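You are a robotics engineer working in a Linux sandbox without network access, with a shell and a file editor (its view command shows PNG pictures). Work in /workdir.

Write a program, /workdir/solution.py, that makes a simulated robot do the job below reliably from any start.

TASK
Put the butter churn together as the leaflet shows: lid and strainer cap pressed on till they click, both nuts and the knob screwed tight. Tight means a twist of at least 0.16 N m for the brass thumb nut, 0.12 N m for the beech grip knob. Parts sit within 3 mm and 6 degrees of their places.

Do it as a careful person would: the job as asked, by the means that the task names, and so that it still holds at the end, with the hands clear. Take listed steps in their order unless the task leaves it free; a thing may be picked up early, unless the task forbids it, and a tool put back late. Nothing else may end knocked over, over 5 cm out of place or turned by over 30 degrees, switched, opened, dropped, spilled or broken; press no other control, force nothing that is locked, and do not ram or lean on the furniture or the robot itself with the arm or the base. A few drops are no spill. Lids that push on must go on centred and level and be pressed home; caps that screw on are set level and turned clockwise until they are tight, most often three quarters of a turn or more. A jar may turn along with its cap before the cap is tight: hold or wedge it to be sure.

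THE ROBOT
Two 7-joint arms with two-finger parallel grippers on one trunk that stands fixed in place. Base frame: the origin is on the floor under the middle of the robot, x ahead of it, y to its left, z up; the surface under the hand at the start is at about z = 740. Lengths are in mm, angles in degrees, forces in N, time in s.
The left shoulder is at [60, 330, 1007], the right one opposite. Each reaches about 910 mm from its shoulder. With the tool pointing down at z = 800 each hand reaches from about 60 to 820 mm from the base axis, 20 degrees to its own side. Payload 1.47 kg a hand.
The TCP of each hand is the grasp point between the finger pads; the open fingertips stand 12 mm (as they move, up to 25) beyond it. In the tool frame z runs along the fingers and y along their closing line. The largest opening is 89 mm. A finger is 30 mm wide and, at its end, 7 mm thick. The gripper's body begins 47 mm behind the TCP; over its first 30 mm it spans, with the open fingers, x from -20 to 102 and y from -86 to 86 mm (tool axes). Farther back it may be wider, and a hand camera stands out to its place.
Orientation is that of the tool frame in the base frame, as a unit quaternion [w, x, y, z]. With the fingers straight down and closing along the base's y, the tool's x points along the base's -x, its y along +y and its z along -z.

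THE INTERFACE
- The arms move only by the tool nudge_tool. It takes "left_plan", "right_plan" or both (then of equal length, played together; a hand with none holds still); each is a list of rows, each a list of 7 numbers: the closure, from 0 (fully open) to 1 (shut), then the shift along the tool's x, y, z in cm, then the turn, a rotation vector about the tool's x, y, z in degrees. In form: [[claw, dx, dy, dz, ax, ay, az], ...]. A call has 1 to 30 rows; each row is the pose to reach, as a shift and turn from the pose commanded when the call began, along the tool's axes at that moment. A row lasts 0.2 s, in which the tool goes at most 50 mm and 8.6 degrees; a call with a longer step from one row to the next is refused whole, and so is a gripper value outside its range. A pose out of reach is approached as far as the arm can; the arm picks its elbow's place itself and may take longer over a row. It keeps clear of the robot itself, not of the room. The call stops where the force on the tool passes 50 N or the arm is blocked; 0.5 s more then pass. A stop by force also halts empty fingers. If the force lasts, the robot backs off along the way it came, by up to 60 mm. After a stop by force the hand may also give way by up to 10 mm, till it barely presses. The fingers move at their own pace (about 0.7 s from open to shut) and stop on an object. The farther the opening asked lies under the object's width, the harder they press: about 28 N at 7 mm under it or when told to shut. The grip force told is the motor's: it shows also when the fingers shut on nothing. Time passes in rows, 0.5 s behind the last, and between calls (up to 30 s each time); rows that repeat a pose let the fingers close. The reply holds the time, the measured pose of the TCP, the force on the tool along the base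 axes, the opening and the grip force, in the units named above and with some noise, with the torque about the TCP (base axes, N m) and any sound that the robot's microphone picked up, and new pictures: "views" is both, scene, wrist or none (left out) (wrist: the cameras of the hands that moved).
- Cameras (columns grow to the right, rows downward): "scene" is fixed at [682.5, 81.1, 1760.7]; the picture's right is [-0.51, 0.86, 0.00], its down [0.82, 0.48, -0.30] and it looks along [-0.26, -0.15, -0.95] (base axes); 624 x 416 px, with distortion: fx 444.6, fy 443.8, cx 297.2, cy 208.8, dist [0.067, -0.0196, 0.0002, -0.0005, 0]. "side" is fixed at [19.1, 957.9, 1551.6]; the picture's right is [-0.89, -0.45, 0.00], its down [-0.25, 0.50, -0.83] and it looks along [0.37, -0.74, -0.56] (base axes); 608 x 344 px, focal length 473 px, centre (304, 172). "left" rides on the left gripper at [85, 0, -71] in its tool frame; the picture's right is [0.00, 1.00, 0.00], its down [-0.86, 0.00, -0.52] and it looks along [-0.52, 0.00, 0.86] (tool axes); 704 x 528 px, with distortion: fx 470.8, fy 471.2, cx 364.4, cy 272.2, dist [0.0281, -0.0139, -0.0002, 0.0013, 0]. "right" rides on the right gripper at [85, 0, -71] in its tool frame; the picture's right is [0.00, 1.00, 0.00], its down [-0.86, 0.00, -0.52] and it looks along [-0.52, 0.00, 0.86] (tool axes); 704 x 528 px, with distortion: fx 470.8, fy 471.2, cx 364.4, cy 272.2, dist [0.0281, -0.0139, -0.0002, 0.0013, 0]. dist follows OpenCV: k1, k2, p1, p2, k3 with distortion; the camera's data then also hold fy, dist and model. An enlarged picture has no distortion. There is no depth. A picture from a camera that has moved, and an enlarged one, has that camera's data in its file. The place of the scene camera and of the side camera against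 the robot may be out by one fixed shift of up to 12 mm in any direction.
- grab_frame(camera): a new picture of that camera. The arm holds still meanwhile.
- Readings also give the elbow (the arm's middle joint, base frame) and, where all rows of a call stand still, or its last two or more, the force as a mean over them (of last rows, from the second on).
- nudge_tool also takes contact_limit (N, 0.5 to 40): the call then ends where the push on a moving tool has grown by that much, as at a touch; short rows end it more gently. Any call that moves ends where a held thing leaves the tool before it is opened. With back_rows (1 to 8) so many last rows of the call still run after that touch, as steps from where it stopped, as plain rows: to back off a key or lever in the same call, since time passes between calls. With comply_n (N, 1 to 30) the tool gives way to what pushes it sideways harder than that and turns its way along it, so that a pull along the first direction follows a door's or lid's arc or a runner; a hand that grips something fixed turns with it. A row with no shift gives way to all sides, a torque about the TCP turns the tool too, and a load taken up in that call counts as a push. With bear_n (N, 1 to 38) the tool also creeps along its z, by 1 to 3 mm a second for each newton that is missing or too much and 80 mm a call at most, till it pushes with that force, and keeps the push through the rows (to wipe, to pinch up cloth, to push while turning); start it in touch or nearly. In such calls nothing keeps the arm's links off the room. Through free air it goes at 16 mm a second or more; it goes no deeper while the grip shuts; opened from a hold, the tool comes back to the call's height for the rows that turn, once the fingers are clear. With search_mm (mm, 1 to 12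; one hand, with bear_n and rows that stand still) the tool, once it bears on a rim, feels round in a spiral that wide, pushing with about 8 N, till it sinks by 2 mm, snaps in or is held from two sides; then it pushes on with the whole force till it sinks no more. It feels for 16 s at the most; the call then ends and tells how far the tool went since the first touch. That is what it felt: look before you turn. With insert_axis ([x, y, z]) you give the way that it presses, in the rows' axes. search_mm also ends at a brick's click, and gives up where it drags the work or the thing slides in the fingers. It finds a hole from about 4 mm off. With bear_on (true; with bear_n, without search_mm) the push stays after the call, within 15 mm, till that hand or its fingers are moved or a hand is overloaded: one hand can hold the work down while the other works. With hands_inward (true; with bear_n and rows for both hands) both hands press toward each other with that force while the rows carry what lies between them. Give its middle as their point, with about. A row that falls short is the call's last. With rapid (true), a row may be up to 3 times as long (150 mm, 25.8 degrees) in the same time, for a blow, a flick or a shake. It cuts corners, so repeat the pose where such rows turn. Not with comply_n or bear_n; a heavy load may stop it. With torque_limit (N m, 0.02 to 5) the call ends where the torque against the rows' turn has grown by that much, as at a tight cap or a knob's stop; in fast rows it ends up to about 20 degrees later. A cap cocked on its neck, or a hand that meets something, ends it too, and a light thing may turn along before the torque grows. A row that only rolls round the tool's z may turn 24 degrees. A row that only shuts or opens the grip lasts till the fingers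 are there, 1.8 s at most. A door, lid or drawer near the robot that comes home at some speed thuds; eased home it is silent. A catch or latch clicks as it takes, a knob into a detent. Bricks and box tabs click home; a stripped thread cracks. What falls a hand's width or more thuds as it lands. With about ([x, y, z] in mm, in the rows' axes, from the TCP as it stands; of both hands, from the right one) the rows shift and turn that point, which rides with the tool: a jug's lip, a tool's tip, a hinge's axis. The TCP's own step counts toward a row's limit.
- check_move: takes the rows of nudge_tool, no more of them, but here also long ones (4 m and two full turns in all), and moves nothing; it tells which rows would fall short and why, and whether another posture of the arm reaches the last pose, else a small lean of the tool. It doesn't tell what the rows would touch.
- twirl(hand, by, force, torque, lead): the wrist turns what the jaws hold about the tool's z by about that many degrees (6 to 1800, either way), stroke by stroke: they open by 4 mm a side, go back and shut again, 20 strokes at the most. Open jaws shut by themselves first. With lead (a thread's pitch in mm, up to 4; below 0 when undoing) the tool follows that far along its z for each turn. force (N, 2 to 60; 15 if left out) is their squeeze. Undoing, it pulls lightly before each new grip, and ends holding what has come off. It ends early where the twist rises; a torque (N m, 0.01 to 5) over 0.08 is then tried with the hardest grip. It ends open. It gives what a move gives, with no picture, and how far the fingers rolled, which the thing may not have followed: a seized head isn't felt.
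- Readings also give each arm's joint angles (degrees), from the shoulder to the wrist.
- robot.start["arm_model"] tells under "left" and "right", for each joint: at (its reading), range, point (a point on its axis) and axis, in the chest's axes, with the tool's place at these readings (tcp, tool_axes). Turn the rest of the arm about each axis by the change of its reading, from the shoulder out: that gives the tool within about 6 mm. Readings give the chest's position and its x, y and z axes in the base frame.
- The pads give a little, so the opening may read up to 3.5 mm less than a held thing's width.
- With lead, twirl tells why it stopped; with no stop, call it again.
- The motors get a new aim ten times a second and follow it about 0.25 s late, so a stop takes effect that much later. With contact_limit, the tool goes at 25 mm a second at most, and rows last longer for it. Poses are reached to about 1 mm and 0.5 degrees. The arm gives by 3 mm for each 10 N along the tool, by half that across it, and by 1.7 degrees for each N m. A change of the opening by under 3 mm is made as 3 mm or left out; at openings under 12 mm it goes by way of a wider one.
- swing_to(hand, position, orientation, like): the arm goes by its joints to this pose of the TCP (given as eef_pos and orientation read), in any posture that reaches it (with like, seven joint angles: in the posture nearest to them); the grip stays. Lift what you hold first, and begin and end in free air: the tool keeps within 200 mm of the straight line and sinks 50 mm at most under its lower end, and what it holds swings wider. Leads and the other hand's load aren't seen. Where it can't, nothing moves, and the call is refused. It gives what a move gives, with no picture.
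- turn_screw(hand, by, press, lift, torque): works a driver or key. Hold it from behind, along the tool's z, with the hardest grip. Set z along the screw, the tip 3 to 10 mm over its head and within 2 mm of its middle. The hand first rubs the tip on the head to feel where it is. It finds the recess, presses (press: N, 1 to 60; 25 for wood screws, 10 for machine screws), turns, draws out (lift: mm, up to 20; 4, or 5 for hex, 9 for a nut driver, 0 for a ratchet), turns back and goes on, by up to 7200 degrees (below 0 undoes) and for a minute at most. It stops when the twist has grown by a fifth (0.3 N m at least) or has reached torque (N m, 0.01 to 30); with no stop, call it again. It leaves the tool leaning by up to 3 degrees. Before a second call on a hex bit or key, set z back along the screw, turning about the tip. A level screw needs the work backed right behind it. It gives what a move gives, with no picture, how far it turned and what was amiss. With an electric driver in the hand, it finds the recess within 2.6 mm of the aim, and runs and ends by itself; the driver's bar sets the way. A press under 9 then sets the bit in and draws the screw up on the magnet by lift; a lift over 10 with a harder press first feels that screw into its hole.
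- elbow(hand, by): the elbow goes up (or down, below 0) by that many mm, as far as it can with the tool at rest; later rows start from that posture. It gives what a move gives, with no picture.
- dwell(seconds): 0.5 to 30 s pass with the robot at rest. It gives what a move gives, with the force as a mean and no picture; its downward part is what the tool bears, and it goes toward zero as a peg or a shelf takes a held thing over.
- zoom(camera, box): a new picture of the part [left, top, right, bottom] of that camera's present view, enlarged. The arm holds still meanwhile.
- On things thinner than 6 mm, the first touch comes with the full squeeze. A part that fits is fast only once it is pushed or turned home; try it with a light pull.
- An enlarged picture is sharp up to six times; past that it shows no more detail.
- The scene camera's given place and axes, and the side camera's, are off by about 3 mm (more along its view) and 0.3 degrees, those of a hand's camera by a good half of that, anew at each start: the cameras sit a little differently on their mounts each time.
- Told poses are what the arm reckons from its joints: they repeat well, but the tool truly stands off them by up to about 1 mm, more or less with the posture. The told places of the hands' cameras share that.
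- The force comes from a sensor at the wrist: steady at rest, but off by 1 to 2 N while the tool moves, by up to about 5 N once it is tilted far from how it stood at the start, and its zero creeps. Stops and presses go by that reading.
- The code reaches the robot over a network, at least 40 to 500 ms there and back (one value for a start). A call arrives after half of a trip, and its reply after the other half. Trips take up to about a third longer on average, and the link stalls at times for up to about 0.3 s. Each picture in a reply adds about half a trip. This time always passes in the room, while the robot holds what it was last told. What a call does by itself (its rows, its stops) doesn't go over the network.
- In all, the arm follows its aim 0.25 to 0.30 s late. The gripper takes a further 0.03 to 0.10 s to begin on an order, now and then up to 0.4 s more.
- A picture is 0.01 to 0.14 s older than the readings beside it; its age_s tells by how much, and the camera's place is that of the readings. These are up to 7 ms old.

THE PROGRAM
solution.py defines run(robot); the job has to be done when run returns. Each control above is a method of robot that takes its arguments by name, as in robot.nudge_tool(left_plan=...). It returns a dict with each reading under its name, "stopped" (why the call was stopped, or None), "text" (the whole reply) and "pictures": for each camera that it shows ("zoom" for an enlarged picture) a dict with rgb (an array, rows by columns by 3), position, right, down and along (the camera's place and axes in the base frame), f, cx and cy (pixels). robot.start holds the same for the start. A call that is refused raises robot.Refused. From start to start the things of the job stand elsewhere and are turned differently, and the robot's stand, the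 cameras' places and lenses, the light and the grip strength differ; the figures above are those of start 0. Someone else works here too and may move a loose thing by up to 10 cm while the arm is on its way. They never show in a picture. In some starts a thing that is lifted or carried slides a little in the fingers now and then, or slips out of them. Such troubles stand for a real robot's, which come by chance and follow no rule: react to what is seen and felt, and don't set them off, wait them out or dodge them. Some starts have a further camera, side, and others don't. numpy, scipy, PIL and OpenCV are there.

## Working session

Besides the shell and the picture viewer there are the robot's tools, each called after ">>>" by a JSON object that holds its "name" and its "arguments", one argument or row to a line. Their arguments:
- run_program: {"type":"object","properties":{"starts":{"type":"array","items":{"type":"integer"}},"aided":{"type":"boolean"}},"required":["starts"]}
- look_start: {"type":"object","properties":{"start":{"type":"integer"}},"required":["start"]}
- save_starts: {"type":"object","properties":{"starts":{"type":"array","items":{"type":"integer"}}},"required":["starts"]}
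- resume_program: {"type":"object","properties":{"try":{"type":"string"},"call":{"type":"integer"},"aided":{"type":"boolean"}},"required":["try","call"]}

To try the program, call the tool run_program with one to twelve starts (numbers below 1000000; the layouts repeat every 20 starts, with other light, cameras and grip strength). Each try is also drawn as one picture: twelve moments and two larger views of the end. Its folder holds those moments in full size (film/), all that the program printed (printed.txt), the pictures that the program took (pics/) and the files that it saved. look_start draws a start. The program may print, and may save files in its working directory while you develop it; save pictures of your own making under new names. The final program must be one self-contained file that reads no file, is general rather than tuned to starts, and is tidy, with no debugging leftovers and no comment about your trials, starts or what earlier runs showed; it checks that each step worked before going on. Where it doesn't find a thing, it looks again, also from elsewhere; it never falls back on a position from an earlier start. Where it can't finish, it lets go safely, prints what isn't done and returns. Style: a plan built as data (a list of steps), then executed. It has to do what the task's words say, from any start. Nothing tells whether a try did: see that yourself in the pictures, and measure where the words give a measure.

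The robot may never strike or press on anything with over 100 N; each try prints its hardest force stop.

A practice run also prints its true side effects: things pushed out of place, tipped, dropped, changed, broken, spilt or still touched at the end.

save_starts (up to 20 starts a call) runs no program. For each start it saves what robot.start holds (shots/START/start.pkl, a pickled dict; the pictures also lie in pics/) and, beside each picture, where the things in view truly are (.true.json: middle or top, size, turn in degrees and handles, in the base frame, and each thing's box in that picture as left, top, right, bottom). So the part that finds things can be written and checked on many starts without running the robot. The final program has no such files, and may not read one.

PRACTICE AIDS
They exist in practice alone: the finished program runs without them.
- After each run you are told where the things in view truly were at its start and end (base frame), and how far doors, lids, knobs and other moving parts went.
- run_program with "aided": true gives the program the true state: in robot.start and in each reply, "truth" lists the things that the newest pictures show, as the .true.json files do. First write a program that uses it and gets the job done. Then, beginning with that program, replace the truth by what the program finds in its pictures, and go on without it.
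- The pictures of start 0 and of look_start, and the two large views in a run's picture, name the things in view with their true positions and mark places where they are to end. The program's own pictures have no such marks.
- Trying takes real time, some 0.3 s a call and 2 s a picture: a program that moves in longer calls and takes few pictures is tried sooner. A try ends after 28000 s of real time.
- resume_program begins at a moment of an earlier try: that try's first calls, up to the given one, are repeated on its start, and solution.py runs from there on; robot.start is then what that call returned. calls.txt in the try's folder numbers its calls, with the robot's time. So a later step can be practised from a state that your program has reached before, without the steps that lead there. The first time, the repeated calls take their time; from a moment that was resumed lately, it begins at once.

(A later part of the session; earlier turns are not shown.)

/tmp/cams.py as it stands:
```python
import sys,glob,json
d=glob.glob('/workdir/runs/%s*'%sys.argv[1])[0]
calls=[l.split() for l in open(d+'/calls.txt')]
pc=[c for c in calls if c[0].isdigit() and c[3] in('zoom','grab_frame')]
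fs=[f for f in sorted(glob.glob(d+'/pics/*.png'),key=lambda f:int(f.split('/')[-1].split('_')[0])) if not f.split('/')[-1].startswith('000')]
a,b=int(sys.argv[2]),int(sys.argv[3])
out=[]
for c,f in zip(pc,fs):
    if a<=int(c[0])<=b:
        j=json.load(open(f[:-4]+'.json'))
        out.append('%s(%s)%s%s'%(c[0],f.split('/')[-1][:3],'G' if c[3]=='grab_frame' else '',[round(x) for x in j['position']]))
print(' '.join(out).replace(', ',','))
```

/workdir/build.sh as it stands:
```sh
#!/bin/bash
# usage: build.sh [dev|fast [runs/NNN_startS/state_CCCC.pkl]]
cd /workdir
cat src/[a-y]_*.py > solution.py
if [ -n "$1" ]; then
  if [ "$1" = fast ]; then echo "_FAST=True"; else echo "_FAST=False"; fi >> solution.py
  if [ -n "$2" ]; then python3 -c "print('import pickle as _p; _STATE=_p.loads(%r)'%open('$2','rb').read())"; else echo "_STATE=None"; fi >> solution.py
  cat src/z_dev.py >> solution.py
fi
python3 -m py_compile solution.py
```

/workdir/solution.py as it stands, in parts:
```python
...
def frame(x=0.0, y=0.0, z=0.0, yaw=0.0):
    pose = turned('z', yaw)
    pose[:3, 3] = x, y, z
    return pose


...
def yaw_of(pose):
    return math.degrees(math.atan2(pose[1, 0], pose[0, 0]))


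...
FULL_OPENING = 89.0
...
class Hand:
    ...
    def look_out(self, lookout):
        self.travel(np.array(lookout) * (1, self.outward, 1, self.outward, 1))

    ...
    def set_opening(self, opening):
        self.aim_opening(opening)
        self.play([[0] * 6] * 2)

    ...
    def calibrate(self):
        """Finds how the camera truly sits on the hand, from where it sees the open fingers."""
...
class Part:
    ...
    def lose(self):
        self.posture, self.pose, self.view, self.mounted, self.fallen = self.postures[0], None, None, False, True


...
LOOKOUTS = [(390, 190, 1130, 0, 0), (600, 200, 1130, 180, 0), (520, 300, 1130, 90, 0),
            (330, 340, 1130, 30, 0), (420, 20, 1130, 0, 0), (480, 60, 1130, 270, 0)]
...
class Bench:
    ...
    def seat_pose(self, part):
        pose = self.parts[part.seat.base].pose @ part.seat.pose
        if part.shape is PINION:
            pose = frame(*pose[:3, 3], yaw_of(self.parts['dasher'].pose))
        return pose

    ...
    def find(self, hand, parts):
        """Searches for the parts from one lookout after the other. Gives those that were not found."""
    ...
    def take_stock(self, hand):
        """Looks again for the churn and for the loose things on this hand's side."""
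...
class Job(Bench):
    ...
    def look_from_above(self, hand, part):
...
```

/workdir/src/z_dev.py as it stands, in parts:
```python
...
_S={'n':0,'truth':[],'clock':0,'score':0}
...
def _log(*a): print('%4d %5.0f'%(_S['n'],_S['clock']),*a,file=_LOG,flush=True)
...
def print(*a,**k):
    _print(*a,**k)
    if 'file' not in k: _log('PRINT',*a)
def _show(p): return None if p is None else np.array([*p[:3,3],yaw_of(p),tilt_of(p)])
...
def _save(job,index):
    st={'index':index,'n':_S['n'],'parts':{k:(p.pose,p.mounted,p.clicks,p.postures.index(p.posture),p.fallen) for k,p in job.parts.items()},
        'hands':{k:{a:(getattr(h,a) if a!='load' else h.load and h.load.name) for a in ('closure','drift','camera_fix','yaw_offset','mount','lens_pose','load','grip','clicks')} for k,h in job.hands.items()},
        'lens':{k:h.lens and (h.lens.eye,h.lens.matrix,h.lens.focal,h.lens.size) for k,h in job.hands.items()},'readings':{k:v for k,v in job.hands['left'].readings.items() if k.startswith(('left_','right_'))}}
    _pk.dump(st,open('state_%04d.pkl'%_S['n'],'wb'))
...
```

```bash
cd /workdir; cat src/a_head.py src/b_shape.py src/c_models.py src/d_vision.py
```

```text
"""Puts the butter churn together in the order of its leaflet.

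Parts are found by fitting their outlines to the pictures of the hand cameras. Lengths are
in mm and angles in degrees. A pose is a 4 x 4 matrix; a part's own frame has its origin in
the middle of its foot and z up.
"""
import math
from dataclasses import dataclass
from itertools import product

import cv2
import numpy as np
from scipy.spatial import ConvexHull
from scipy.spatial.transform import Rotation

# ---------------------------------------------------------------- poses


def turned(axis, angle):
    pose = np.eye(4)
    pose[:3, :3] = Rotation.from_euler(axis, angle, degrees=True).as_matrix()
    return pose


def frame(x=0.0, y=0.0, z=0.0, yaw=0.0):
    pose = turned('z', yaw)
    pose[:3, 3] = x, y, z
    return pose


def apply(pose, points):
    return np.asarray(points, float) @ pose[:3, :3].T + pose[:3, 3]


def yaw_of(pose):
    return math.degrees(math.atan2(pose[1, 0], pose[0, 0]))


def heading_of(pose):
    """Where the top of a tilted thing points to; for a level thing, its yaw."""
    return math.degrees(math.atan2(pose[1, 2], pose[0, 2])) if abs(pose[2, 2]) < 0.9 else yaw_of(pose)


def tilt_of(pose):
    return math.degrees(math.atan2(norm(pose[:2, 2]), pose[2, 2]))


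def turn_of(pose):
    return Rotation.from_matrix(pose[:3, :3]).as_rotvec(degrees=True)


def wrap(angle, period=360.0):
    return (angle + period / 2) % period - period / 2


inverse = np.linalg.inv
norm = np.linalg.norm


# ---------------------------------------------------------------- shapes


def circle(radius, z, at=(0, 0), sides=48):
    angles = np.arange(sides) * 2 * math.pi / sides
    radius *= 2 / (1 + math.cos(math.pi / sides))
    return np.stack([at[0] + radius * np.cos(angles), at[1] + radius * np.sin(angles),
                     np.full(sides, float(z))], axis=1)


def lathe(*profile, at=(0, 0), sides=32):
    """The corners of a round solid, from (radius, z) pairs."""
    return np.vstack([circle(radius, z, at, sides) for radius, z in profile])


def rectangle(xs, ys, z):
    return np.array([(xs[0], ys[0], z), (xs[1], ys[0], z), (xs[1], ys[1], z), (xs[0], ys[1], z)], float)


def block(xs, ys, zs):
    return np.vstack([rectangle(xs, ys, z) for z in zs])


def square(side, z):
    return rectangle((-side / 2, side / 2), (-side / 2, side / 2), z)


def teeth(zs, first=0):
    """The corners of each of the pinion's twelve teeth."""
    tooth = [(x, y, z) for z in zs for x, y in ((9.6, -1.62), (12.45, -0.87), (12.45, 0.87), (9.6, 1.62))]
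    return [apply(turned('z', angle), tooth) for angle in np.arange(first, 360, 30)]


class Shape:
    """Convex solids, seen by their silhouettes, and closed lines drawn on them.

    Cores only hide what lies behind them. The shape looks the same after a turn by period
    about its z (0: after any turn). It is recognised where that share of its outline shows.
    """

    def __init__(self, solids=(), lines=(), cores=(), period=0, share=0.5, clear=False):
        self.period, self.share, self.clear = period, share, clear
        self.pieces = [*solids, *cores]
        planes, self.firsts, ends, faces, owners = [], [], [], [], []
        for index, corners in enumerate(self.pieces):
            hull = ConvexHull(corners)
            own, face = np.unique(hull.equations.round(5), axis=0, return_inverse=True)
            face = face.ravel() + sum(map(len, planes))
            self.firsts.append(face.min())
            planes.append(own)
            for facet, neighbours in enumerate(hull.neighbors if index < len(solids) else ()):
                for opposite, other in enumerate(neighbours):
                    if face[facet] < face[other]:
                        ends.append(corners[np.delete(hull.simplices[facet], opposite)])
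                        faces.append((face[facet], face[other]))
                        owners.append(index)
        for line in lines:
            line = line + (0, 0, 0.1)
            ends += list(np.stack([line, np.roll(line, 1, axis=0)], axis=1))
            faces += [(0, 0)] * len(line)
            owners += [-1] * len(line)
        self.planes = np.vstack(planes)
        self.ends, self.faces, self.owners = np.array(ends), np.array(faces), np.array(owners)
        self.corners = np.vstack([*self.pieces, *lines])
        self.middle = np.array([0, 0, (self.corners[:, 2].min() + self.corners[:, 2].max()) / 2])

    def distance(self, pose, points, floor=-math.inf):
        """How near the nearest of the points comes, at the least, to the pieces that rise over the floor."""
        heights = apply(inverse(pose), points) @ self.planes[:, :3].T + self.planes[:, 3]
        rising = [apply(pose, corners)[:, 2].max() > floor for corners in self.pieces]
        return np.maximum.reduceat(heights, self.firsts, axis=1)[:, rising].min(initial=math.inf)

    def radius(self, pose):
        """How far the shape spreads from the plumb line through its middle."""
        return norm(((self.corners - self.middle) @ pose[:2, :3].T), axis=1).max()

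    def period_at(self, pose):
        """After which turn about the plumb line the shape looks the same."""
        return self.period if abs(pose[2, 2]) > 0.97 else 360

    def hides(self, eye, points, owners=None):
        """Which points lie behind the shape, as seen from the eye (all in its own frame)."""
        if self.clear or not len(points):
            return np.zeros(len(points), bool)
        slope = (points - eye) @ self.planes[:, :3].T
        along = -(self.planes[:, :3] @ eye + self.planes[:, 3]) / np.where(slope == 0, 1e-9, slope)
        enter = np.maximum.reduceat(np.where(slope < 0, along, -np.inf), self.firsts, axis=1)
        leave = np.minimum.reduceat(np.where(slope < 0, np.inf, along), self.firsts, axis=1)
        hit = (enter < leave + 1e-4) & (enter < 1 + 1e-4) & (leave > 0)
        if owners is not None:
            hit &= np.arange(len(self.firsts)) != owners[:, None]
        return hit.any(axis=1)

    def outline(self, pose, view, count, others=()):
        """Points spread evenly over the visible edges, and the edges' directions there."""
        eye = apply(inverse(pose), view.eye)
        front = self.planes[:, :3] @ eye + self.planes[:, 3] > 0
        shown = (front[self.faces[:, 0]] != front[self.faces[:, 1]]) | (self.owners < 0)
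        start, run = self.ends[shown, 0], self.ends[shown, 1] - self.ends[shown, 0]
        length = norm(np.cross(run, start - eye), axis=1) / ((start - eye) ** 2).sum(axis=1)
        marks = (np.arange(count) + 0.5) / count * length.sum()
        edge = np.searchsorted(length.cumsum(), marks)
        points = start[edge] + run[edge] * (1 - (length.cumsum()[edge] - marks) / length[edge])[:, None]
        seen = ~self.hides(eye, points, self.owners[shown][edge])
        points, run = apply(pose, points[seen]), run[edge][seen] @ pose[:3, :3].T
        for shape, place in others:
            back = inverse(place)
            seen = ~shape.hides(apply(back, view.eye), apply(back, points))
            points, run = points[seen], run[seen]
        return points, run / norm(run, axis=1)[:, None]


STUDS = ((53.1, -24), (53.1, 24))
KNOB_STUD = (-34, 12)
STRAINER = (-14.1, -35.2)

JAR = Shape(
    [lathe((57.7, 5), (57.7, 112), sides=48)],
    [circle(50.4, 138.2), circle(48, 141.6), circle(54.9, 5.9), circle(10.8, 27.2), circle(5.1, 27.2)],
    [lathe((57.7, 112), (50.4, 142))],
    share=0.2, clear=True)
DASHER = Shape(
    [block((-37.5, 37.5), (-3, 3), (26.5, 92.7)), block((-3, 3), (-37.5, 37.5), (26.5, 92.7)),
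     lathe((8.5, 24.6), (8.5, 114), (7.5, 115)), lathe((5, 115), (5, 142.6)),
     np.vstack([square(7.07, 142.6), square(7.07, 160.3), square(3.9, 163.5)])],
    period=90, share=0.3)
LID = Shape(
    [lathe((53, 0), (53, 14.8), (52, 15.8), sides=64), lathe((13.1, 15.8), (13.1, 19.5)),
     lathe((7.65, 15.8), (7.65, 24), (6.85, 24.8), at=STRAINER),
     lathe((3, 15.8), (3, 28), (2.3, 29), at=KNOB_STUD, sides=16),
     block((40.2, 66), (6.4, 35.2), (59.3, 70.4)), block((40.2, 66), (-35.2, -6.4), (59.3, 70.4)),
     np.vstack([rectangle((40.2, 66), (-35.2, 35.2), 59.3), rectangle((40.2, 66), (-11, 11), 40.2)]),
     *[lathe((3, 70.4), (3, 90.7), (2.3, 91.7), at=stud, sides=16) for stud in STUDS]],
    [circle(5.2, 19.5)],
    [block((37, 54), (-12, 12), (15.8, 40.2))],
    period=360, share=0.35)
WASHER = Shape([lathe((11.52, 0.85), (11.52, 2.76), (10.8, 3.05))], [circle(6.25, 3.05), circle(5.54, 2.3)])
PINION = Shape([], [np.vstack(teeth([15.8])), square(7.8, 15.8)], [lathe((8.5, 0), (8.5, 15.8))], period=90)
WHEEL = Shape(
    [lathe((40.07, 4.4), (40.07, 9.2), sides=64), lathe((9, 9.2), (9, 24), (7, 26)),
     lathe((5, 26), (5, 54.5)), lathe((6.5, 54.5), (9, 57.4), (9, 66.2)),
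     np.vstack([block((0, 0), (-8.2, 8.2), (60.1, 64.3)), block((52, 52), (-7.1, 7.1), (60.1, 64.3))]),
     lathe((7.1, 60.1), (6.9, 65.6), (11.4, 93), (11.3, 100.4), (11, 107.4), at=(52, 0))],
    [circle(30.8, 9.2)],
    period=360, share=0.4)
BAR = Shape(
    [block((-13, 13), (-35, 35), (0.7, 10)), lathe((6, 10), (6, 17.3), (4.2, 19.2))],
    [circle(3.65, 10, (0, -24), 24), circle(3.65, 10, (0, 24), 24)],
    period=180)
NUT = Shape([], [circle(10.5, 17.3), circle(3.32, 17.3, sides=24)],
            [lathe((8.3, 0), (8.3, 5)), lathe((11.2, 5), (11.2, 16))])
CAP = Shape([lathe((11.53, 0), (11.53, 14.8), (11.25, 15.7))])
KNOB = Shape([lathe((9.24, 21), (14.95, 35.8), (14.95, 47.6), (13.6, 50.5), (6, 55)), lathe((9, 0), (9.2, 21))])
LYING_PINIONS = [Shape(teeth([0, 15.8], first), cores=[lathe((9.9, 0), (9.9, 15.8))]) for first in (0, 7.5, 15, 22.5)]
LYING_NUT = Shape([lathe((7.8, 0), (8.3, 0.5), (8.3, 5)), lathe((10.5, 5), (11.3, 6), (11.3, 16.3), (10.5, 17.2))])
UPTURNED_NUT = Shape([], [circle(7.8, -0.2), circle(3.9, -0.2, sides=24), circle(10.6, 4.8)], NUT.pieces)
UPTURNED_KNOB = Shape(KNOB.pieces, [circle(3.4, -0.2, sides=24)])
OPEN_CAP = Shape(CAP.pieces, [circle(8.1, -0.2)])
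BLOCK = Shape([block((-39.7, 39.7), (-39.7, 39.7), (0.5, 25.7))], period=90, share=0.4)
REST = Shape([block((-24.8, 24.8), (-19.8, 19.8), (0.5, 5.7)), block((-3.8, 3.8), (-19.8, 19.8), (5.7, 13.7))],
             period=180, share=0.4)
LEAFLET = Shape([np.vstack([rectangle((-210, 210), (-96, 96), 0), rectangle((-210, 210), (30, 32), 265)])],
                [rectangle((-210, 210), (-96, -96), 0)], period=360)
FROM_AFAR = {PINION: NUT, **dict.fromkeys(LYING_PINIONS, CAP)}


def tip_reach(opening):
    """How far the fingertips stand beyond the TCP."""
    return float(np.interp(opening, [8, 16, 26, 36, 50, 70, 88.8], [25, 25.1, 24.9, 24.2, 22.7, 18.5, 12.2]))


def finger_shape(opening):
    """Both fingers at this opening, in the tool's frame."""
    tip, solids, cores = tip_reach(opening) + 0.4, [], []
    for side in (-1, 1):
        face, plate, back = (side * (opening / 2 + depth) for depth in (-0.26, 3.17, 9.1))
        solids.append(np.vstack([block((-13.6, 13.6), (plate, back), (tip - 32, tip)),
                                 block((-13.45, 13.45), (face, face), (tip - 32, tip - 2.55))]))
        cores += [block((-14, 14), (plate, back + 3 * side), (tip - 32, tip - 11.5)),
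                  block((-15, 15), (face - side, back + 12 * side), (tip - 70, tip - 31))]
    return Shape(solids, cores=cores, period=360, share=0.5)


def hand_points(opening, hollow=False):
    """Points that fill the room which the hand needs; if hollow, not the gap between its fingers."""
    tip, points = tip_reach(opening), []
    for xs, across, zs, step in (((-14, 14), opening / 2 + 12, (tip - 40, tip), 6),
                                 ((-20, 20), opening / 2 + 24, (-36, tip - 40), 10), ((-22, 22), 65, (-200, -36), 14),
                                 ((20, 102), 26, (-200, -48), 14), ((-48, 48), 48, (-200, -80), 14)):
        marks = [np.linspace(low, high, math.ceil((high - low) / step) + 1)
                 for low, high in (xs, (-across, across), zs)]
        points.append(np.stack(np.meshgrid(*marks), axis=-1).reshape(-1, 3))
    if hollow:
        points[0] = points[0][np.abs(points[0][:, 1]) > opening / 2 - 1]
    return np.vstack(points)


# ---------------------------------------------------------------- vision


class View:
    """A picture without distortion, as a field of edges.

    Each pixel holds the squared colour gradient as a complex number, so that an edge counts
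    the same whichever of its sides is the brighter.
    """

    COLOURS = np.array([[0.33, 0.33, 0.33], [1.2, -1.2, 0], [0, 1.2, -1.2]], np.float32)

    def __init__(self, picture):
        self.eye = np.array(picture['position'], float)
        axes = np.array([picture['right'], picture['down'], picture['along']], float)
        self.focal = picture['f']
        lens = np.array([[self.focal, 0, picture['cx']],
                         [0, picture.get('fy') or self.focal, picture['cy']], [0, 0, 1]])
        self.matrix = lens @ axes
        rgb = np.asarray(picture['rgb'], np.float32)
        if picture.get('dist') is not None:
            maps = cv2.initUndistortRectifyMap(lens, np.array(picture['dist'], float), None, lens,
                                               rgb.shape[1::-1], cv2.CV_32FC1)
            rgb = cv2.remap(rgb, *maps, cv2.INTER_LINEAR, borderMode=cv2.BORDER_REPLICATE)
        self.rgb = rgb
        self.size = np.array(rgb.shape[1::-1])
        self.colours = np.log(rgb + 25) @ self.COLOURS.T
        self.fields = {}

    def mask(self, things, floor):
        """0 where these things are seen to rise over the floor, else 1."""
        mask = np.ones(self.size[::-1], np.float32)
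        for corners in (apply(pose, piece) for shape, pose in things for piece in shape.pieces):
            if corners[:, 2].max() > floor:
                hull = cv2.convexHull(self.project(corners).clip(-1e4, 1e4).astype(np.int32))
                cv2.fillConvexPoly(mask, hull, 0)
                cv2.polylines(mask, [hull], True, 0, 7)
        return mask

    def field(self, blur):
        """The edges at this blur (px), and the level at which one stands out from the grain."""
        blur = round(max(blur, 0.8), 1)
        if blur not in self.fields:
            soft = cv2.GaussianBlur(self.colours, (0, 0), blur)
            gradient = cv2.Sobel(soft, -1, 1, 0) + 1j * cv2.Sobel(soft, -1, 0, 1)
            edges = ((gradient * blur / 3.2) ** 2).sum(axis=2).astype(np.complex64)
            self.fields[blur] = edges, 6 * np.median(np.abs(edges)) + 0.04 ** 2
        return self.fields[blur]

    def project(self, points):
        image = (np.asarray(points) - self.eye) @ self.matrix.T
        return image[..., :2] / np.maximum(image[..., 2:], 1.0)

    def scale(self, point):
        """Pixels for each mm at this point."""
        return self.focal / ((point - self.eye) @ self.matrix[2])

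    def shows(self, pixels, border=3):
        return ((pixels > border) & (pixels < self.size - 1 - border)).all(axis=-1)

    def edge_points(self, shape, pose, count, others):
        """The shape's outline in the picture: points, their pixels and the normals there."""
        points, runs = shape.outline(pose, self, count, others)
        pixels = self.project(points)
        runs = self.project(points + 0.1 * runs) - pixels
        return points, pixels, runs[:, ::-1] * (1, -1) / (norm(runs, axis=1)[:, None] + 1e-9)

    def extent(self, shape, pose, others=()):
        """A measure for the length of the outline that is to be seen."""
        pixels = self.edge_points(shape, pose, 2000, others)[1]
        return len(np.unique(pixels[self.shows(pixels)] // 4, axis=0)) + 1

    def printed(self, shape, pose, others):
        """Whether the shape's face is full of edges, as that of a printed sheet is."""
        edges, grain = self.field(1.5)
        face = self.mask([(shape, pose)], 0) < self.mask(others, 0)
        return (np.abs(edges[face]) > grain).sum() > 0.27 * face.sum()

    def match(self, pixels, normals, reach, scale):
        """For each pixel the signed way to the likeliest edge along its normal, and its strength."""
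        edges, grain = self.field(min(2.5, max(0.2 * scale, reach / 10)))
        steps = np.arange(-math.ceil(2 * reach) - 1, math.ceil(2 * reach) + 2)
        probes = (pixels[:, None] + steps[:, None] * normals[:, None]).astype(np.float32)
        found = cv2.remap(edges.view(np.float32).reshape(*edges.shape, 2), probes, None, cv2.INTER_LINEAR)
        found = found[..., 0] + 1j * found[..., 1]
        across = (found * (normals[:, :1] - 1j * normals[:, 1:]) ** 2).real
        before, here, after = across[:, :-2], across[:, 1:-1], across[:, 2:]
        peak = (here > before) & (here >= after) & (here > 0)
        ways = steps[1:-1] + 0.5 * (after - before) / np.where(peak, 2 * here - before - after, np.inf)
        strength = peak * here / (np.abs(found[:, 1:-1]) + grain)
        best = (strength * np.abs(here) ** 0.15 * np.exp(-0.5 * (ways / reach) ** 2)).argmax(axis=1)
        rows = np.arange(len(pixels))
        return ways[rows, best], strength[rows, best]


def moved(pose, pivot, change):
    """The pose after a shift (mm) and a turn (degrees) in the pivot's frame."""
    step = np.eye(4)
    step[:3, :3] = Rotation.from_rotvec(change[3:], degrees=True).as_matrix()
    step[:3, 3] = change[:3]
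    return pivot @ step @ inverse(pivot) @ pose


def fit(shape, pose, views, slack, others=(), pivot=None, reach=2.5):
    """Moves the pose till the shape's outline lies on the pictures' edges.

    slack says how far it is expected to shift and turn along the six ways of the pivot's
    frame. Gives the pose and the share of the outline that was found there.
    """
    pivot = pose if pivot is None else pivot
    slack, change, score = np.array(slack, float), np.zeros(6), 0.0
    for reach in np.geomspace(reach, 0.3, 7):
        now = moved(pose, pivot, change)
        probes = [moved(pose, pivot, change + 0.01 * way) @ inverse(now) for way in np.diag(slack)]
        found, total = [], 0
        for view in views:
            points, pixels, normals = view.edge_points(shape, now, 500, others)
            total += len(points)
            inside = view.shows(pixels)
            if inside.sum() < 12:
                continue
            points, pixels, normals = points[inside], pixels[inside], normals[inside]
            scale = view.scale(points.mean(axis=0))
            spread = max(reach * scale, 1.2)
            ways, strength = view.match(pixels, normals, spread, scale)
            slopes = [((view.project(apply(probe, points)) - pixels) * normals).sum(axis=1) * 100
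                      for probe in probes]
            found.append(np.column_stack([np.transpose(slopes) / spread, ways / spread, strength]))
        if not found:
            return pose, 0.0
        found = np.vstack(found)
        slopes, misses, strength = found[:, :6], found[:, 6], found[:, 7]
        step, so_far = np.zeros(6), change / np.maximum(slack, 1e-9)
        for width in (1.5, 0.8, 0.5, 0.5):
            weight = 0.3 * strength / (1 + ((misses - slopes @ step) / width) ** 2) ** 2
            step = np.linalg.solve(slopes.T * weight @ slopes + np.eye(6), slopes.T * weight @ misses - so_far)
        change = change + step * slack
        score = (strength * np.exp(-0.5 * (misses - slopes @ step) ** 2)).sum() / max(len(found), 0.7 * total, 100)
    return moved(pose, pivot, change), float(score)


def grid(*spans, step):
    """Shifts along three axes, up to the given span each."""
    marks = [np.arange(-(span // step), span // step + 1) * step for span in spans]
    return np.stack(np.meshgrid(*marks), axis=-1).reshape(-1, 3)


def search(shape, view, poses, shifts, step, others=(), keep=3, mask=1):
    """Tries each pose with each shift. Gives the few distinct ones that fit the edges best."""
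    edges, grain = view.field(0.7 * step * view.scale(apply(poses[len(poses) // 2], shape.middle)))
    edges = np.pad(mask * edges / (np.abs(edges) + grain), 1)
    shifted = (shifts @ view.matrix.T).T.astype(np.float32)[:, :, None]
    hits = []
    for pose in poses:
        points, _, normals = view.edge_points(shape, pose, 120, others)
        if len(points) < 15:
            continue
        image = ((points - view.eye) @ view.matrix.T).T.astype(np.float32)[:, None] + shifted
        columns, rows = (np.clip(image[k] / np.maximum(image[2], 1) + 1.5, 0, view.size[k] + 1).astype(int)
                         for k in (0, 1))
        scores = (edges[rows, columns] @ (normals[:, 0] - 1j * normals[:, 1]) ** 2).real / len(points)
        hits += [(scores[k], pose, shifts[k]) for k in np.argsort(-scores)[:30]]
    best, marks = [], shape.corners[::max(1, len(shape.corners) // 12)]
    for _, pose, shift in sorted(hits, key=lambda hit: -hit[0]):
        pose = frame(*shift) @ pose
        if all(norm(apply(pose, marks) - apply(other, marks), axis=1).max() > 3 * step for other in best):
            best.append(pose)
            if len(best) == keep:
                break
    return best


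def scan(shape, view, poses, spans, keep, mask):
    """The likeliest of these poses, shifted by up to the spans (mm, level) and 45 mm more."""
    step = float(np.clip(shape.radius(poses[0]) / 10, 2, 5))
    half = step * round(45 / step)
    cells = grid(*spans, 0, step=2 * half)
    cells = cells[view.shows(view.project(cells + apply(poses[0], shape.middle)), -1.3 * half)]
    poses = [frame(*cell) @ pose for cell in cells for pose in poses]
    return search(shape, view, poses, grid(half, half, 0, step=step), step, (), keep, mask) if poses else []


def recognise(shape, views, guess, spans, turn, slack, others):
    """Seeks the shape within these spans (mm) and this turn about the plumb line of the guess.

    Gives the fits that were found. From some sides little shows how a thing is turned, so
    where only a small turn is expected, a fit without one counts for more.
    """
    def refined(pose, reach):
        return fit(shape, pose, views, slack, others, frame(*apply(pose, shape.middle)), reach)

    radius, pivot = shape.radius(guess), frame(*apply(guess, shape.middle))
    step = float(np.clip(radius / 25, 0.6, 4))
    turn = min(turn, shape.period_at(guess) / 2)
    yaws = np.linspace(-turn, turn, 2 * math.ceil(math.radians(turn) * radius / (2 * step)) + 1)
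    poses = [moved(guess, pivot, (0, 0, 0, 0, 0, yaw)) for yaw in yaws]
    fits = [refined(pose, 2 * step) for pose in search(shape, views[0], poses, grid(*spans, step=step), step, others)]
    if fits and 0 < turn < 10:
        best = max(fits, key=lambda found: found[1])[0]
        pose, score = refined(frame(*(best - guess)[:3, 3]) @ guess, 1.2)
        fits.append((pose, score + 0.05))
    return [*fits, refined(guess, 1.5)]


def best_fit(shape, fits):
    pose, score = max(fits, key=lambda found: found[1], default=(None, 0))
    return pose if score > shape.share else None
```

```bash
cd /workdir; cat > exp24.py <<'EOF'

def run(robot):
    r=robot.grab_frame(camera='scene'); robot.start={**robot.start,**r}
    t=r['truth']; T=t['things'] if isinstance(t,dict) else t
    job=Job(robot); _S['truth']=T
    for x in T: _log(x['name'],x['centre'],x['yaw'],x['tilt'],x['foot_top_z'])
    P=job.parts
    def pose(x,off=0):
        a=np.radians(x['yaw']); return frame(x['centre'][0]-off*np.cos(a),x['centre'][1]-off*np.sin(a),x['foot_top_z'][0],x['yaw'])
    g=lambda n:[x for x in T if x['name']==n]
    P['lid'].pose=pose(g('red churn lid')[0],5.5); P['lid'].mounted=True
    P['jar'].pose=frame(*P['lid'].pose[:2,3],740,yaw_of(P['lid'].pose)+90)
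    for n in ('dasher','washer','pinion','crank wheel','bearing bar'):
        P[n].pose=job.seat_pose(P[n]); P[n].mounted=True
    for n,tn in (('rest','washer rest'),('block','dasher block'),('knob','beech grip knob'),('strainer cap','white strainer cap')):
        if g(tn): P[n].pose=pose(g(tn)[0])
    up=[x for x in g('brass thumb nut') if x['tilt']<10]
    P['second nut'].pose=pose(up[0])
    hand=job.hands['right']; hand.set_opening(FULL_OPENING)
    for lo in LOOKOUTS:
        hand.look_out(lo)
        if hand.calibrate(): break
    job.find(hand,[P['leaflet']])
    P['first nut'].lose(); P['first nut'].setbacks=1
    _save(job,9)
    job.take_stock(hand)
    try: job.look_from_above(hand,P['first nut'])
    except Trouble as e: print(e)
    _log('END',_show(P['first nut'].pose))
EOF
./build.sh dev; cat exp24.py >> solution.py; python3 -m py_compile solution.py
```

```text
(no output)
```

>>> {"name": "resume_program", "arguments": {
  "try": "079_start240",
  "call": 251,
  "aided": true
}}

```text
start 240: the program ran to its end; ended at 833 s after 155 calls; force stops 0; side effects: none; picture: runs/080_start240/film.png
truly, at the start (base frame, mm): glass churn jar middle [532.0, 14.0, 811.0], turned -103.0 degrees; beech dasher middle [439.0, 204.0, 828.0], turned -76.0 degrees; brass washer middle [582.0, -298.0, 755.0], turned -59.0 degrees; brass pinion middle [453.0, -189.0, 748.0], turned -87.0 degrees; crank wheel middle [615.0, -184.0, 795.0], turned -106.0 degrees; red bearing bar middle [382.0, -248.0, 749.0], turned 28.0 degrees; red churn lid middle [594.0, 211.0, 786.0], turned -90.0 degrees; brass thumb nut middle [522.0, -236.0, 748.0], turned -106.0 degrees; brass thumb nut middle [462.0, -284.0, 748.0], turned -97.0 degrees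; white strainer cap middle [469.0, 339.0, 748.0], turned -98.0 degrees; beech grip knob middle [574.0, 337.0, 768.0], turned -126.0 degrees; dasher block middle [439.0, 204.0, 753.0], turned -96.0 degrees; washer rest middle [582.0, -298.0, 747.0], turned -59.0 degrees; leaflet middle [798.0, -20.0, 873.0], turned -91.0 degrees
truly, at the end (base frame, mm): glass churn jar middle [533.0, 14.0, 811.0], turned -103.0 degrees; beech dasher middle [533.0, 14.0, 830.0], turned -88.0 degrees; brass pinion middle [534.0, 14.0, 901.0], turned 3.0 degrees; crank wheel middle [536.0, -54.0, 925.0], turned 4.0 degrees; red bearing bar middle [536.0, -39.0, 951.0], turned -87.0 degrees; red churn lid middle [533.0, 9.0, 917.0], turned -87.0 degrees; brass thumb nut middle [599.0, -131.0, 751.0], turned -154.0 degrees; brass thumb nut middle [462.0, -284.0, 748.0], turned -97.0 degrees; white strainer cap middle [469.0, 339.0, 748.0], turned -98.0 degrees; beech grip knob middle [574.0, 337.0, 768.0], turned -126.0 degrees; washer rest middle [582.0, -298.0, 747.0], turned -59.0 degrees; leaflet middle [798.0, -20.0, 873.0], turned -91.0 degrees; dasher block middle [439.0, 204.0, 753.0], turned -96.0 degrees
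the first nut cannot be made out from above
```

```bash
cd /workdir; cat runs/080_start240/log.txt | cut -c1-220; ls runs/080_start240 runs/080_start240/pics | head -120
```

```text
   0     0 glass churn jar [533.0, 14.0, 811.0] -103.0 0 [740.0, 882.0]
   0     0 beech dasher [533.0, 14.0, 830.0] -88.0 0 [748.0, 912.0]
   0     0 brass washer [533.0, 14.0, 892.0] 170.0 0 [890.0, 893.0]
   0     0 brass pinion [534.0, 14.0, 901.0] 3.0 0 [893.0, 909.0]
   0     0 crank wheel [536.0, -54.0, 925.0] 4.0 90 [873.0, 977.0]
   0     0 red bearing bar [536.0, -39.0, 951.0] -87.0 0 [942.0, 961.0]
   0     0 red churn lid [533.0, 9.0, 917.0] -87.0 0 [870.0, 963.0]
   0     0 brass thumb nut [599.0, -131.0, 751.0] -154.0 53 [734.0, 768.0]
   0     0 brass thumb nut [462.0, -284.0, 748.0] -97.0 0 [740.0, 757.0]
   0     0 white strainer cap [469.0, 339.0, 748.0] -98.0 0 [740.0, 757.0]
   0     0 beech grip knob [574.0, 337.0, 768.0] -126.0 0 [740.0, 795.0]
   0     0 dasher block [439.0, 204.0, 753.0] -96.0 0 [740.0, 766.0]
   0     0 washer rest [582.0, -298.0, 747.0] -59.0 0 [740.0, 754.0]
   0     0 leaflet [798.0, -20.0, 873.0] -91.0 0 [740.0, 1005.0]
   5   510   calibrate ('right', True, 0.84, array([-1.3,  2.2, -1.9]))
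   8   512   found leaflet 0.84 [799.7 -20.5 740.  -91.4   0. ] 
  13   524   found lid 0.64 [534.6  13.3 870.1 -87.1   0. ] TRUE [532.7  14.5 870.  -87.    0. ]
  14   524   found rest 0.81 [ 584.4 -299.8  740.4  -59.     0. ] TRUE [ 582. -298.  740.  -59.    0.]
  15   524   found second nut 0.89 [ 464.5 -285.5  740.   -96.9    0. ] TRUE [ 462. -284.  740.  -97.    0.]
  16   524   MISS  first nut 0.13 [512.8 -41.2 959.7 -87.2   0.4] guess [513.3 -40.9 957.1 -87.1   0. ] TRUE [ 599. -131.  734. -154.   53.]
  17   524   none  first nut 0.36 0.28 0.32 [ 602.9 -131.8  740.   -14.1    0. ] 
  18   524   none  first nut 0.16 0.12 0.35 [ 590.6 -317.9  746.4  119.1    0. ] 
  19   524   none  first nut 0.17 0.12 0.34 [ 604.8 -309.5  746.4  118.1    0. ] 
  20   524   none  first nut 0.16 0.13 0.34 [ 587.9 -312.9  746.3   -0.     0. ] 
  21   524   none  first nut 0.18 0.16 0.24 [ 315.2 -384.4  740.    -0.     0. ] 
  22   524   none  first nut 0.35 0.27 0.33 [ 606.2 -137.   740.    -0.     0. ] 
  26   546   MISS  first nut 0.00 [513.3 -40.9 947.5 -87.1   0. ] guess [513.3 -40.9 957.1 -87.1   0. ] TRUE [ 599. -131.  734. -154.   53.]
  27   546   none  first nut 0.20 0.15 0.44 [ 566.  -286.8  746.4  121.     0. ] 
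  28   546   found first nut 0.20 0.14 0.51 [ 575.5 -282.7  757.8   30.9   90. ] TRUE [ 462. -284.  740.  -97.    0.]
  30   560   choose first nut tilt 90 [-2.0, -2.0, 2.6, 6.6] [ 595.8 -255.1  775.6 -299.1   45. ]
  34   571   none  first nut 0.22 0.15 0.39 [ 582.9 -278.3  746.5   30.9    0. ] 
  43   590   none  lid 0.00 [534.6  13.3 870.1 -87.1   0. ] 
  44   590   none  lid 0.17 [ 784.3 -545.4  870.   -95.4    0. ] 
  45   590   none  lid 0.12 [ 484.8 -546.3  870.   -60.1    0. ] 
  46   590   none  lid 0.14 [ 835.  -539.7  870.   -87.2    0. ] 
  47   590   none  lid 0.16 [ 798.6 -540.8  870.   -97.3    0. ] 
  48   590   none  lid 0.07 [ 514.8 -546.4  870.   -59.3    0. ] 
  49   590   none  lid 0.10 [ 695.6 -430.7  870.   -59.4    0. ] 
  50   590   found rest 0.73 [ 583.  -297.   740.5  -58.9    0. ] TRUE [ 582. -298.  740.  -59.    0.]
  51   590   found second nut 0.88 [ 462.7 -283.   740.1  -97.1    0. ] TRUE [ 462. -284.  740.  -97.    0.]
  52   590   MISS  first nut 0.00 [513.3 -40.9 947.5 -87.1   0. ] guess [513.3 -40.9 957.1 -87.1   0. ] TRUE [ 599. -131.  734. -154.   53.]
  53   590   none  first nut 0.19 0.15 0.45 [ 567.3 -288.5  746.5  119.8    0. ] 
  54   590   none  first nut 0.19 0.14 0.50 [ 581.8 -279.9  746.5  120.9    0. ] 
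  55   590   none  first nut 0.18 0.16 0.24 [ 305.7 -512.3  740.     0.     0. ] 
  56   590   found first nut 0.19 0.13 0.51 [ 575.6 -282.4  757.9   30.8   90. ] TRUE [ 462. -284.  740.  -97.    0.]
  60   615   none  lid 0.00 [534.6  13.3 870.1 -87.1   0. ] 
  61   615   none  lid 0.17 [ 618.5 -187.7  870.  -101.4    0. ] 
  62   615   none  lid 0.18 [ 625.1 -195.1  870.   -91.     0. ] 
  63   615   none  lid 0.20 [ 650.7 -185.6  870.   -72.4    0. ] 
  64   615   none  lid 0.15 [ 615.9 -195.   870.   -79.4    0. ] 
  65   615   none  lid 0.16 [ 603.8 -189.6  870.   -72.2    0. ] 
  66   615   none  lid 0.16 [ 635.3 -192.   870.  -121.8    0. ] 
  70   627   found lid 0.82 [532.2  13.7 870.1 -87.    0. ] TRUE [532.7  14.5 870.  -87.    0. ]
  70   627   choose first nut tilt 90 [-2.1, -2.4, 2.6, 6.6] [ 596.  -254.8  775.8 -299.2   45. ]
  75   645   none  first nut 0.22 0.16 0.39 [ 583.  -278.   746.6   30.8    0. ] 
  84   666   none  lid 0.00 [532.2  13.7 870.1 -87.    0. ] 
  85   666   none  lid 0.19 [ 625.7 -189.1  870.   -91.8    0. ] 
  86   666   none  lid 0.19 [ 618.7 -186.7  869.9 -107.9    0. ] 
  87   666   none  lid 0.18 [ 620.8 -179.7  870.   -85.9    0. ] 
  88   666   none  lid 0.21 [ 654.9 -197.   870.   -81.6    0. ] 
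  89   666   none  lid 0.17 [ 614.6 -194.9  870.   -80.     0. ] 
  90   666   none  lid 0.13 [ 603.9 -189.9  870.   -72.4    0. ] 
  91   666   found rest 0.87 [ 580.5 -298.   740.9  -59.     0. ] 
  92   666   found second nut 0.88 [ 461.  -283.8  740.2  -97.1    0. ] TRUE [ 462. -284.  740.  -97.    0.]
  93   666   MISS  first nut 0.00 [511.  -40.6 947.5 -87.    0. ] guess [511.  -40.6 957.1 -87.    0. ] TRUE [ 599. -131.  734. -154.   53.]
  94   666   none  first nut 0.34 0.32 0.31 [ 593.1 -133.3  740.    -0.     0. ] 
  95   666   none  first nut 0.34 0.31 0.34 [ 597.4 -130.6  740.    -0.     0. ] 
  96   666   none  first nut 0.34 0.27 0.31 [ 586.5 -138.4  740.    -0.1    0. ] 
  97   666   none  first nut 0.34 0.31 0.34 [ 595.5 -138.5  740.     0.     0. ] 
  98   666   none  first nut 0.15 0.11 0.32 [ 586.1 -304.6  746.9 -166.1    0. ] 
  99   666   none  first nut 0.34 0.30 0.31 [ 587.1 -130.8  740.    -0.     0. ] 
 103   696   found lid 0.79 [532.2  13.7 870.1 -87.1   0. ] TRUE [532.7  14.5 870.  -87.    0. ]
 104   696   MISS  first nut 0.19 [510.9 -41.2 966.8 -87.    0.3] guess [510.9 -40.6 957.1 -87.1   0. ] TRUE [ 599. -131.  734. -154.   53.]
 105   696   none  first nut 0.18 0.17 0.31 [ 588.2 -296.   746.9  133.7    0. ] 
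 106   696   none  first nut 0.34 0.37 0.51 [ 600.4 -133.8  740.   134.9    0. ] 
 107   696   none  first nut 0.34 0.35 0.40 [ 592.1 -131.   740.     0.     0. ] 
 108   696   none  first nut 0.22 0.20 0.38 [459.6 167.5 766.   -1.    0. ] 
 109   696   none  first nut 0.18 0.18 0.31 [ 572.2 -306.4  746.9  118.2    0. ] 
 110   696   none  first nut 0.34 0.38 0.45 [ 595.4 -135.2  740.    -0.     0. ] 
 115   727   MISS  first nut 0.15 [511.  -40.6 963.5 -87.1   0. ] guess [510.9 -40.6 957.1 -87.1   0. ] TRUE [ 599. -131.  734. -154.   53.]
 116   727   none  first nut 0.19 0.14 0.26 [ 472.4  213.6  766.  -102.9    0. ] 
 117   727   none  first nut 0.28 0.22 0.30 [467.  163.9 766.  -92.    0. ] 
 118   727   none  first nut 0.28 0.27 0.44 [ 598.9 -132.5  740.    79.7    0. ] 
 119   727   none  first nut 0.48 0.45 0.44 [493.4  19.7 886.1 151.5   0. ] 
 120   727   none  first nut 0.28 0.24 0.43 [ 593.2 -127.   740.   -91.6    0. ] 
 121   727   none  first nut 0.29 0.22 0.37 [534.4  41.6 886.1  -0.1   0. ] 
 126   757   MISS  first nut 0.14 [511.3 -41.  961.9 -87.    0.4] guess [510.9 -40.6 957.1 -87.1   0. ] TRUE [ 599. -131.  734. -154.   53.]
 127   757   none  first nut 0.34 0.37 0.45 [ 591.9 -132.   740.     0.     0. ] 
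 128   757   none  first nut 0.31 0.38 0.46 [ 595.9 -128.8  740.     0.1    0. ] 
 129   757   none  first nut 0.31 0.38 0.46 [ 595.1 -136.9  740.    -0.     0. ] 
 130   757   none  first nut 0.35 0.25 0.45 [ 584.5 -135.7  740.    -0.     0. ] 
 131   757   none  first nut 0.20 0.17 0.29 [ 552.9 -287.3  746.9    0.     0. ] 
 132   757   none  first nut 0.14 0.12 0.28 [ 586.5 -304.9  746.9  134.3    0. ] 
 137   785   MISS  first nut 0.16 [510.9 -40.7 958.9 -87.1   0.2] guess [510.9 -40.6 957.1 -87.1   0. ] TRUE [ 599. -131.  734. -154.   53.]
 138   785   none  first nut 0.36 0.27 0.32 [ 603.3 -132.8  740.   122.6    0. ] 
 139   785   none  first nut 0.18 0.12 0.35 [ 602.2 -305.2  746.9  -61.9    0. ] 
 140   785   none  first nut 0.15 0.13 0.34 [ 588.  -313.9  746.9  -60.8    0. ] 
 141   785   none  first nut 0.36 0.28 0.32 [ 606.  -137.4  740.    -0.     0. ] 
 142   785   none  first nut 0.16 0.14 0.31 [ 315.1 -150.   740.1   -0.     0. ] 
 143   785   none  first nut 0.17 0.14 0.30 [ 313.8 -128.9  740.     0.     0. ] 
 147   809   MISS  first nut 0.00 [510.9 -40.6 947.5 -87.1   0. ] guess [510.9 -40.6 957.1 -87.1   0. ] TRUE [ 599. -131.  734. -154.   53.]
 148   809   none  first nut 0.19 0.14 0.35 [ 567.  -288.6  746.9  119.4    0. ] 
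 149   809   found first nut 0.20 0.13 0.51 [ 575.4 -282.5  758.3   30.6   90. ] TRUE [ 462. -284.  740.  -97.    0.]
 149   809   choose first nut tilt 90 [-0.6, -0.6, 2.6, 6.6] [ 595.8 -255.   776.1 -299.4   45. ]
 154   832   none  first nut 0.22 0.16 0.37 [ 582.8 -278.1  747.    30.6    0. ] 
 154   832 PRINT the first nut cannot be made out from above
 154   832 END None
runs/080_start240:
calls.txt
film
film.png
log.txt
pics
printed.txt
solution.py
state_0008.pkl

runs/080_start240/pics:
296_scene.json
296_scene.png
301_right.json
301_right.png
303_right.json
303_right.png
304_zoom.json
304_zoom.png
308_right.json
308_right.png
309_zoom.json
309_zoom.png
310_zoom.json
310_zoom.png
311_zoom.json
311_zoom.png
313_zoom.json
313_zoom.png
314_zoom.json
314_zoom.png
315_zoom.json
315_zoom.png
316_zoom.json
316_zoom.png
317_zoom.json
317_zoom.png
318_zoom.json
318_zoom.png
319_zoom.json
319_zoom.png
322_right.json
322_right.png
323_zoom.json
323_zoom.png
324_zoom.json
324_zoom.png
325_zoom.json
325_zoom.png
332_zoom.json
332_zoom.png
341_right.json
341_right.png
342_zoom.json
342_zoom.png
343_zoom.json
343_zoom.png
344_zoom.json
344_zoom.png
345_zoom.json
345_zoom.png
346_zoom.json
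346_zoom.png
347_zoom.json
347_zoom.png
348_zoom.json
348_zoom.png
349_zoom.json
349_zoom.png
350_zoom.json
350_zoom.png
351_zoom.json
351_zoom.png
352_zoom.json
352_zoom.png
353_zoom.json
353_zoom.png
354_zoom.json
354_zoom.png
355_zoom.json
355_zoom.png
358_right.json
358_right.png
359_zoom.json
359_zoom.png
360_zoom.json
360_zoom.png
361_zoom.json
361_zoom.png
362_zoom.json
362_zoom.png
364_zoom.json
364_zoom.png
365_zoom.json
365_zoom.png
366_zoom.json
366_zoom.png
369_right.json
369_right.png
370_zoom.json
370_zoom.png
375_zoom.json
375_zoom.png
384_right.json
384_right.png
385_zoom.json
385_zoom.png
386_zoom.json
386_zoom.png
387_zoom.json
387_zoom.png
388_zoom.json
388_zoom.png
389_zoom.json
389_zoom.png
390_zoom.json
390_zoom.png
391_zoom.json
391_zoom.png
392_zoom.json
```

```bash
cd /workdir; cat vt.py; cat t2.py | head -40; python3 /tmp/cams.py 080_start240 290 470 2>/dev/null | head -5; ls runs/080_start240/pics/*.png | tail -70 | xargs -n1 basename | tr '\n' ' '
```

```text
import json,glob,os,sys,time
exec(''.join(open('/workdir/src/'+f).read() for f in ('a_head.py','b_shape.py','c_models.py','d_vision.py')))
SHAPES={k:globals()[k.upper()] for k in 'jar dasher lid washer pinion wheel bar nut cap knob block rest leaflet'.split()}
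np.set_printoptions(precision=2,suppress=True,linewidth=170)
from PIL import Image,ImageDraw
def load(path):
    path=path.replace('.png',''); d=json.load(open(path+'.json'))
    d['rgb']=cv2.imread(path+'.png')[:,:,::-1].copy(); return d
NAMES={'glass churn jar':'jar','beech dasher':'dasher','brass washer':'washer','brass pinion':'pinion','crank wheel':'wheel','red bearing bar':'bar','red churn lid':'lid','brass thumb nut':'nut','white strainer cap':'cap','beech grip knob':'knob','washer rest':'rest','dasher block':'block','leaflet':'leaflet'}
def tpose(t):
    k=NAMES[t['name']]; off={'lid':5.5,'wheel':11.5}.get(k,0); a=np.radians(t['yaw'])
    return k,frame(t['centre'][0]-off*np.cos(a),t['centre'][1]-off*np.sin(a),t['foot_top_z'][0],t['yaw'])
def truths(path):
    d=json.load(open(path.replace('.png','')+'.true.json')); d=d['things'] if isinstance(d,dict) else d
    return [tpose(t) for t in d if t['name'] in NAMES]
def overlay(view,items,crop=True,w=640,h=480,text='',n=260):
    im=np.clip(view.rgb,0,255).astype(np.uint8); allp=[]
    for it in items:
        shape,pose=it[:2]; others=it[2] if len(it)>2 else ()
        _,px,nr=view.edge_points(shape,pose,n,others); allp.append(px)
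    P=np.vstack(allp); P=P[view.shows(P)] if view.shows(P).any() else np.array([[0,0],view.size])
    lo,hi=(P.min(0)-10,P.max(0)+10) if crop else (np.zeros(2),view.size)
    s=min(w/(hi-lo)[0],h/(hi-lo)[1]); c=(lo+hi)/2
    M=np.array([[s,0,w/2-s*c[0]],[0,s,h/2-s*c[1]]]); out=cv2.warpAffine(im,M,(w,h),flags=cv2.INTER_CUBIC)
    for px,col in zip(allp,[(0,255,0),(0,255,255),(255,0,255),(255,255,0)]*9):
        for p in px@M[:,:2].T+M[:,2]:
            if abs(p).max()<5000: cv2.circle(out,(int(p[0]*16),int(p[1]*16)),14,col,-1,cv2.LINE_AA,4)
    cv2.putText(out,text,(4,16),0,0.5,(255,255,0),1,cv2.LINE_AA); return out
def sheet(ims,cols=3,out='/tmp/m.png'):
    ims=list(ims); ims+= [np.zeros_like(ims[0])]*(-len(ims)%cols)
    Image.fromarray(np.vstack([np.hstack(ims[i:i+cols]) for i in range(0,len(ims),cols)])).save(out)
def show(p): return np.array([*p[:3,3],yaw_of(p),tilt_of(p)])
import pickle
from pk import pic
def rview(run,n):
    """calibrated view and tool pose for call n of a run"""
    d=glob.glob('/workdir/runs/%s*'%run)[0]; st=pickle.load(open(sorted(glob.glob(d+'/state_*.pkl'))[-1],'rb'))
    f=pic(run,n); p=load(f); AX=('right','down','along')
    cam=frame(*p['position']); cam[:3,:3]=Rotation.from_matrix(np.transpose([p[a] for a in AX])).as_matrix()
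    side=p.get('of') or p.get('camera')
    return p,cam,st
def cview(run,n,side):
    p,cam,st=rview(run,n); h=st['hands'][side]; tool=cam@inverse(h['mount']); c=tool@h['camera_fix']@h['mount']
    return View({**p,**dict(zip(('right','down','along'),c[:3,:3].T)),'position':c[:3,3]}),tool
exec(open('vt.py').read())
exec(''.join(open('src/'+f).read() for f in ('e_hand.py','f_parts.py','g_job.py')))
class H:
    load=None
    def __init__(s,tool,side): s.tool,s.side=tool,side; s.outward=1 if side=='left' else -1; s.easy_yaw=160.*s.outward
    def in_the_way(s): return [(finger_shape(40),s.tool)]
    reaches=Hand.reaches; shoulder=Hand.shoulder
def bench(run,n):
    b=Job.__new__(Job); b.parts=make_parts(); b.hands={}
    fs=[f for f in sorted(glob.glob(f'runs/{run}/state_*.pkl')) if int(f[-8:-4])<=n]
    st=pickle.load(open(fs[-1],'rb'))
    for k,(pose,m,c,*x) in st['parts'].items(): b.parts[k].pose,b.parts[k].mounted=pose,m
    return b
def overviews(run,n,side,k=3):
    return [int(l.split()[0]) for l in open(f'runs/{run}/calls.txt') if l.split()[0].isdigit() and int(l.split()[0])>n+1 and 'grab_frame' in l][:k]
if __name__=='__main__':
  for run,n,name,xy in [('041_start1',119,'washer',(537,-300)),('041_start6',123,'washer',(731,-263)),('041_start4',123,'washer',(586,-174)),('041_start5',119,'washer',(505,-71)),('041_start0',616,'pinion',(356,-202)),
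     ('041_start0',890,'first nut',(562,-67)),('041_start2',1319,'second nut',(570,-300)),('041_start4',347,'first nut',(340,-27)),('041_start6',1098,'first nut',(394,-172)),('041_start6',1740,'strainer cap',(511,485)),('041_start6',2163,'knob',(578,196))]:
    b=bench(run,n); part=b.parts[name]; part.lose(); out=[]
    for c in overviews(run,n,part.side):
        v,tool=cview(run,c,part.side); h=H(tool,part.side); t=time.time()
        pl=list(b.places(h,part,v)); d=[round(math.dist(p[:2,3],xy)) for p in pl]
        out.append((c,bool(v.shows(v.project(np.array([*xy,745.])),10)),next((i for i,x in enumerate(d) if x<12),None),round(time.time()-t,1)))
    print(run,name,out)
294(445)G[684,-201,1202] 295(446)[684,-201,1202] 296(447)[684,-201,1202] 297(451)[519,-214,1201] 298(452)[519,-214,1201] 299(453)[519,-214,1201] 300(454)[519,-214,1201] 301(459)[590,-265,950]
352_zoom.png 353_zoom.png 354_zoom.png 355_zoom.png 358_right.png 359_zoom.png 360_zoom.png 361_zoom.png 362_zoom.png 364_zoom.png 365_zoom.png 366_zoom.png 369_right.png 370_zoom.png 375_zoom.png 384_right.png 385_zoom.png 386_zoom.png 387_zoom.png 388_zoom.png 389_zoom.png 390_zoom.png 391_zoom.png 392_zoom.png 393_zoom.png 394_zoom.png 395_zoom.png 396_zoom.png 397_zoom.png 398_zoom.png 399_zoom.png 401_zoom.png 404_right.png 405_zoom.png 406_zoom.png 407_zoom.png 408_zoom.png 409_zoom.png 410_zoom.png 411_zoom.png 412_zoom.png 417_right.png 418_zoom.png 419_zoom.png 420_zoom.png 421_zoom.png 422_zoom.png 423_zoom.png 424_zoom.png 428_right.png 429_zoom.png 430_zoom.png 432_zoom.png 433_zoom.png 434_zoom.png 435_zoom.png 436_zoom.png 440_right.png 441_zoom.png 442_zoom.png 443_zoom.png 444_zoom.png 445_zoom.png 446_zoom.png 447_zoom.png 451_right.png 452_zoom.png 453_zoom.png 454_zoom.png 459_zoom.png 
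```

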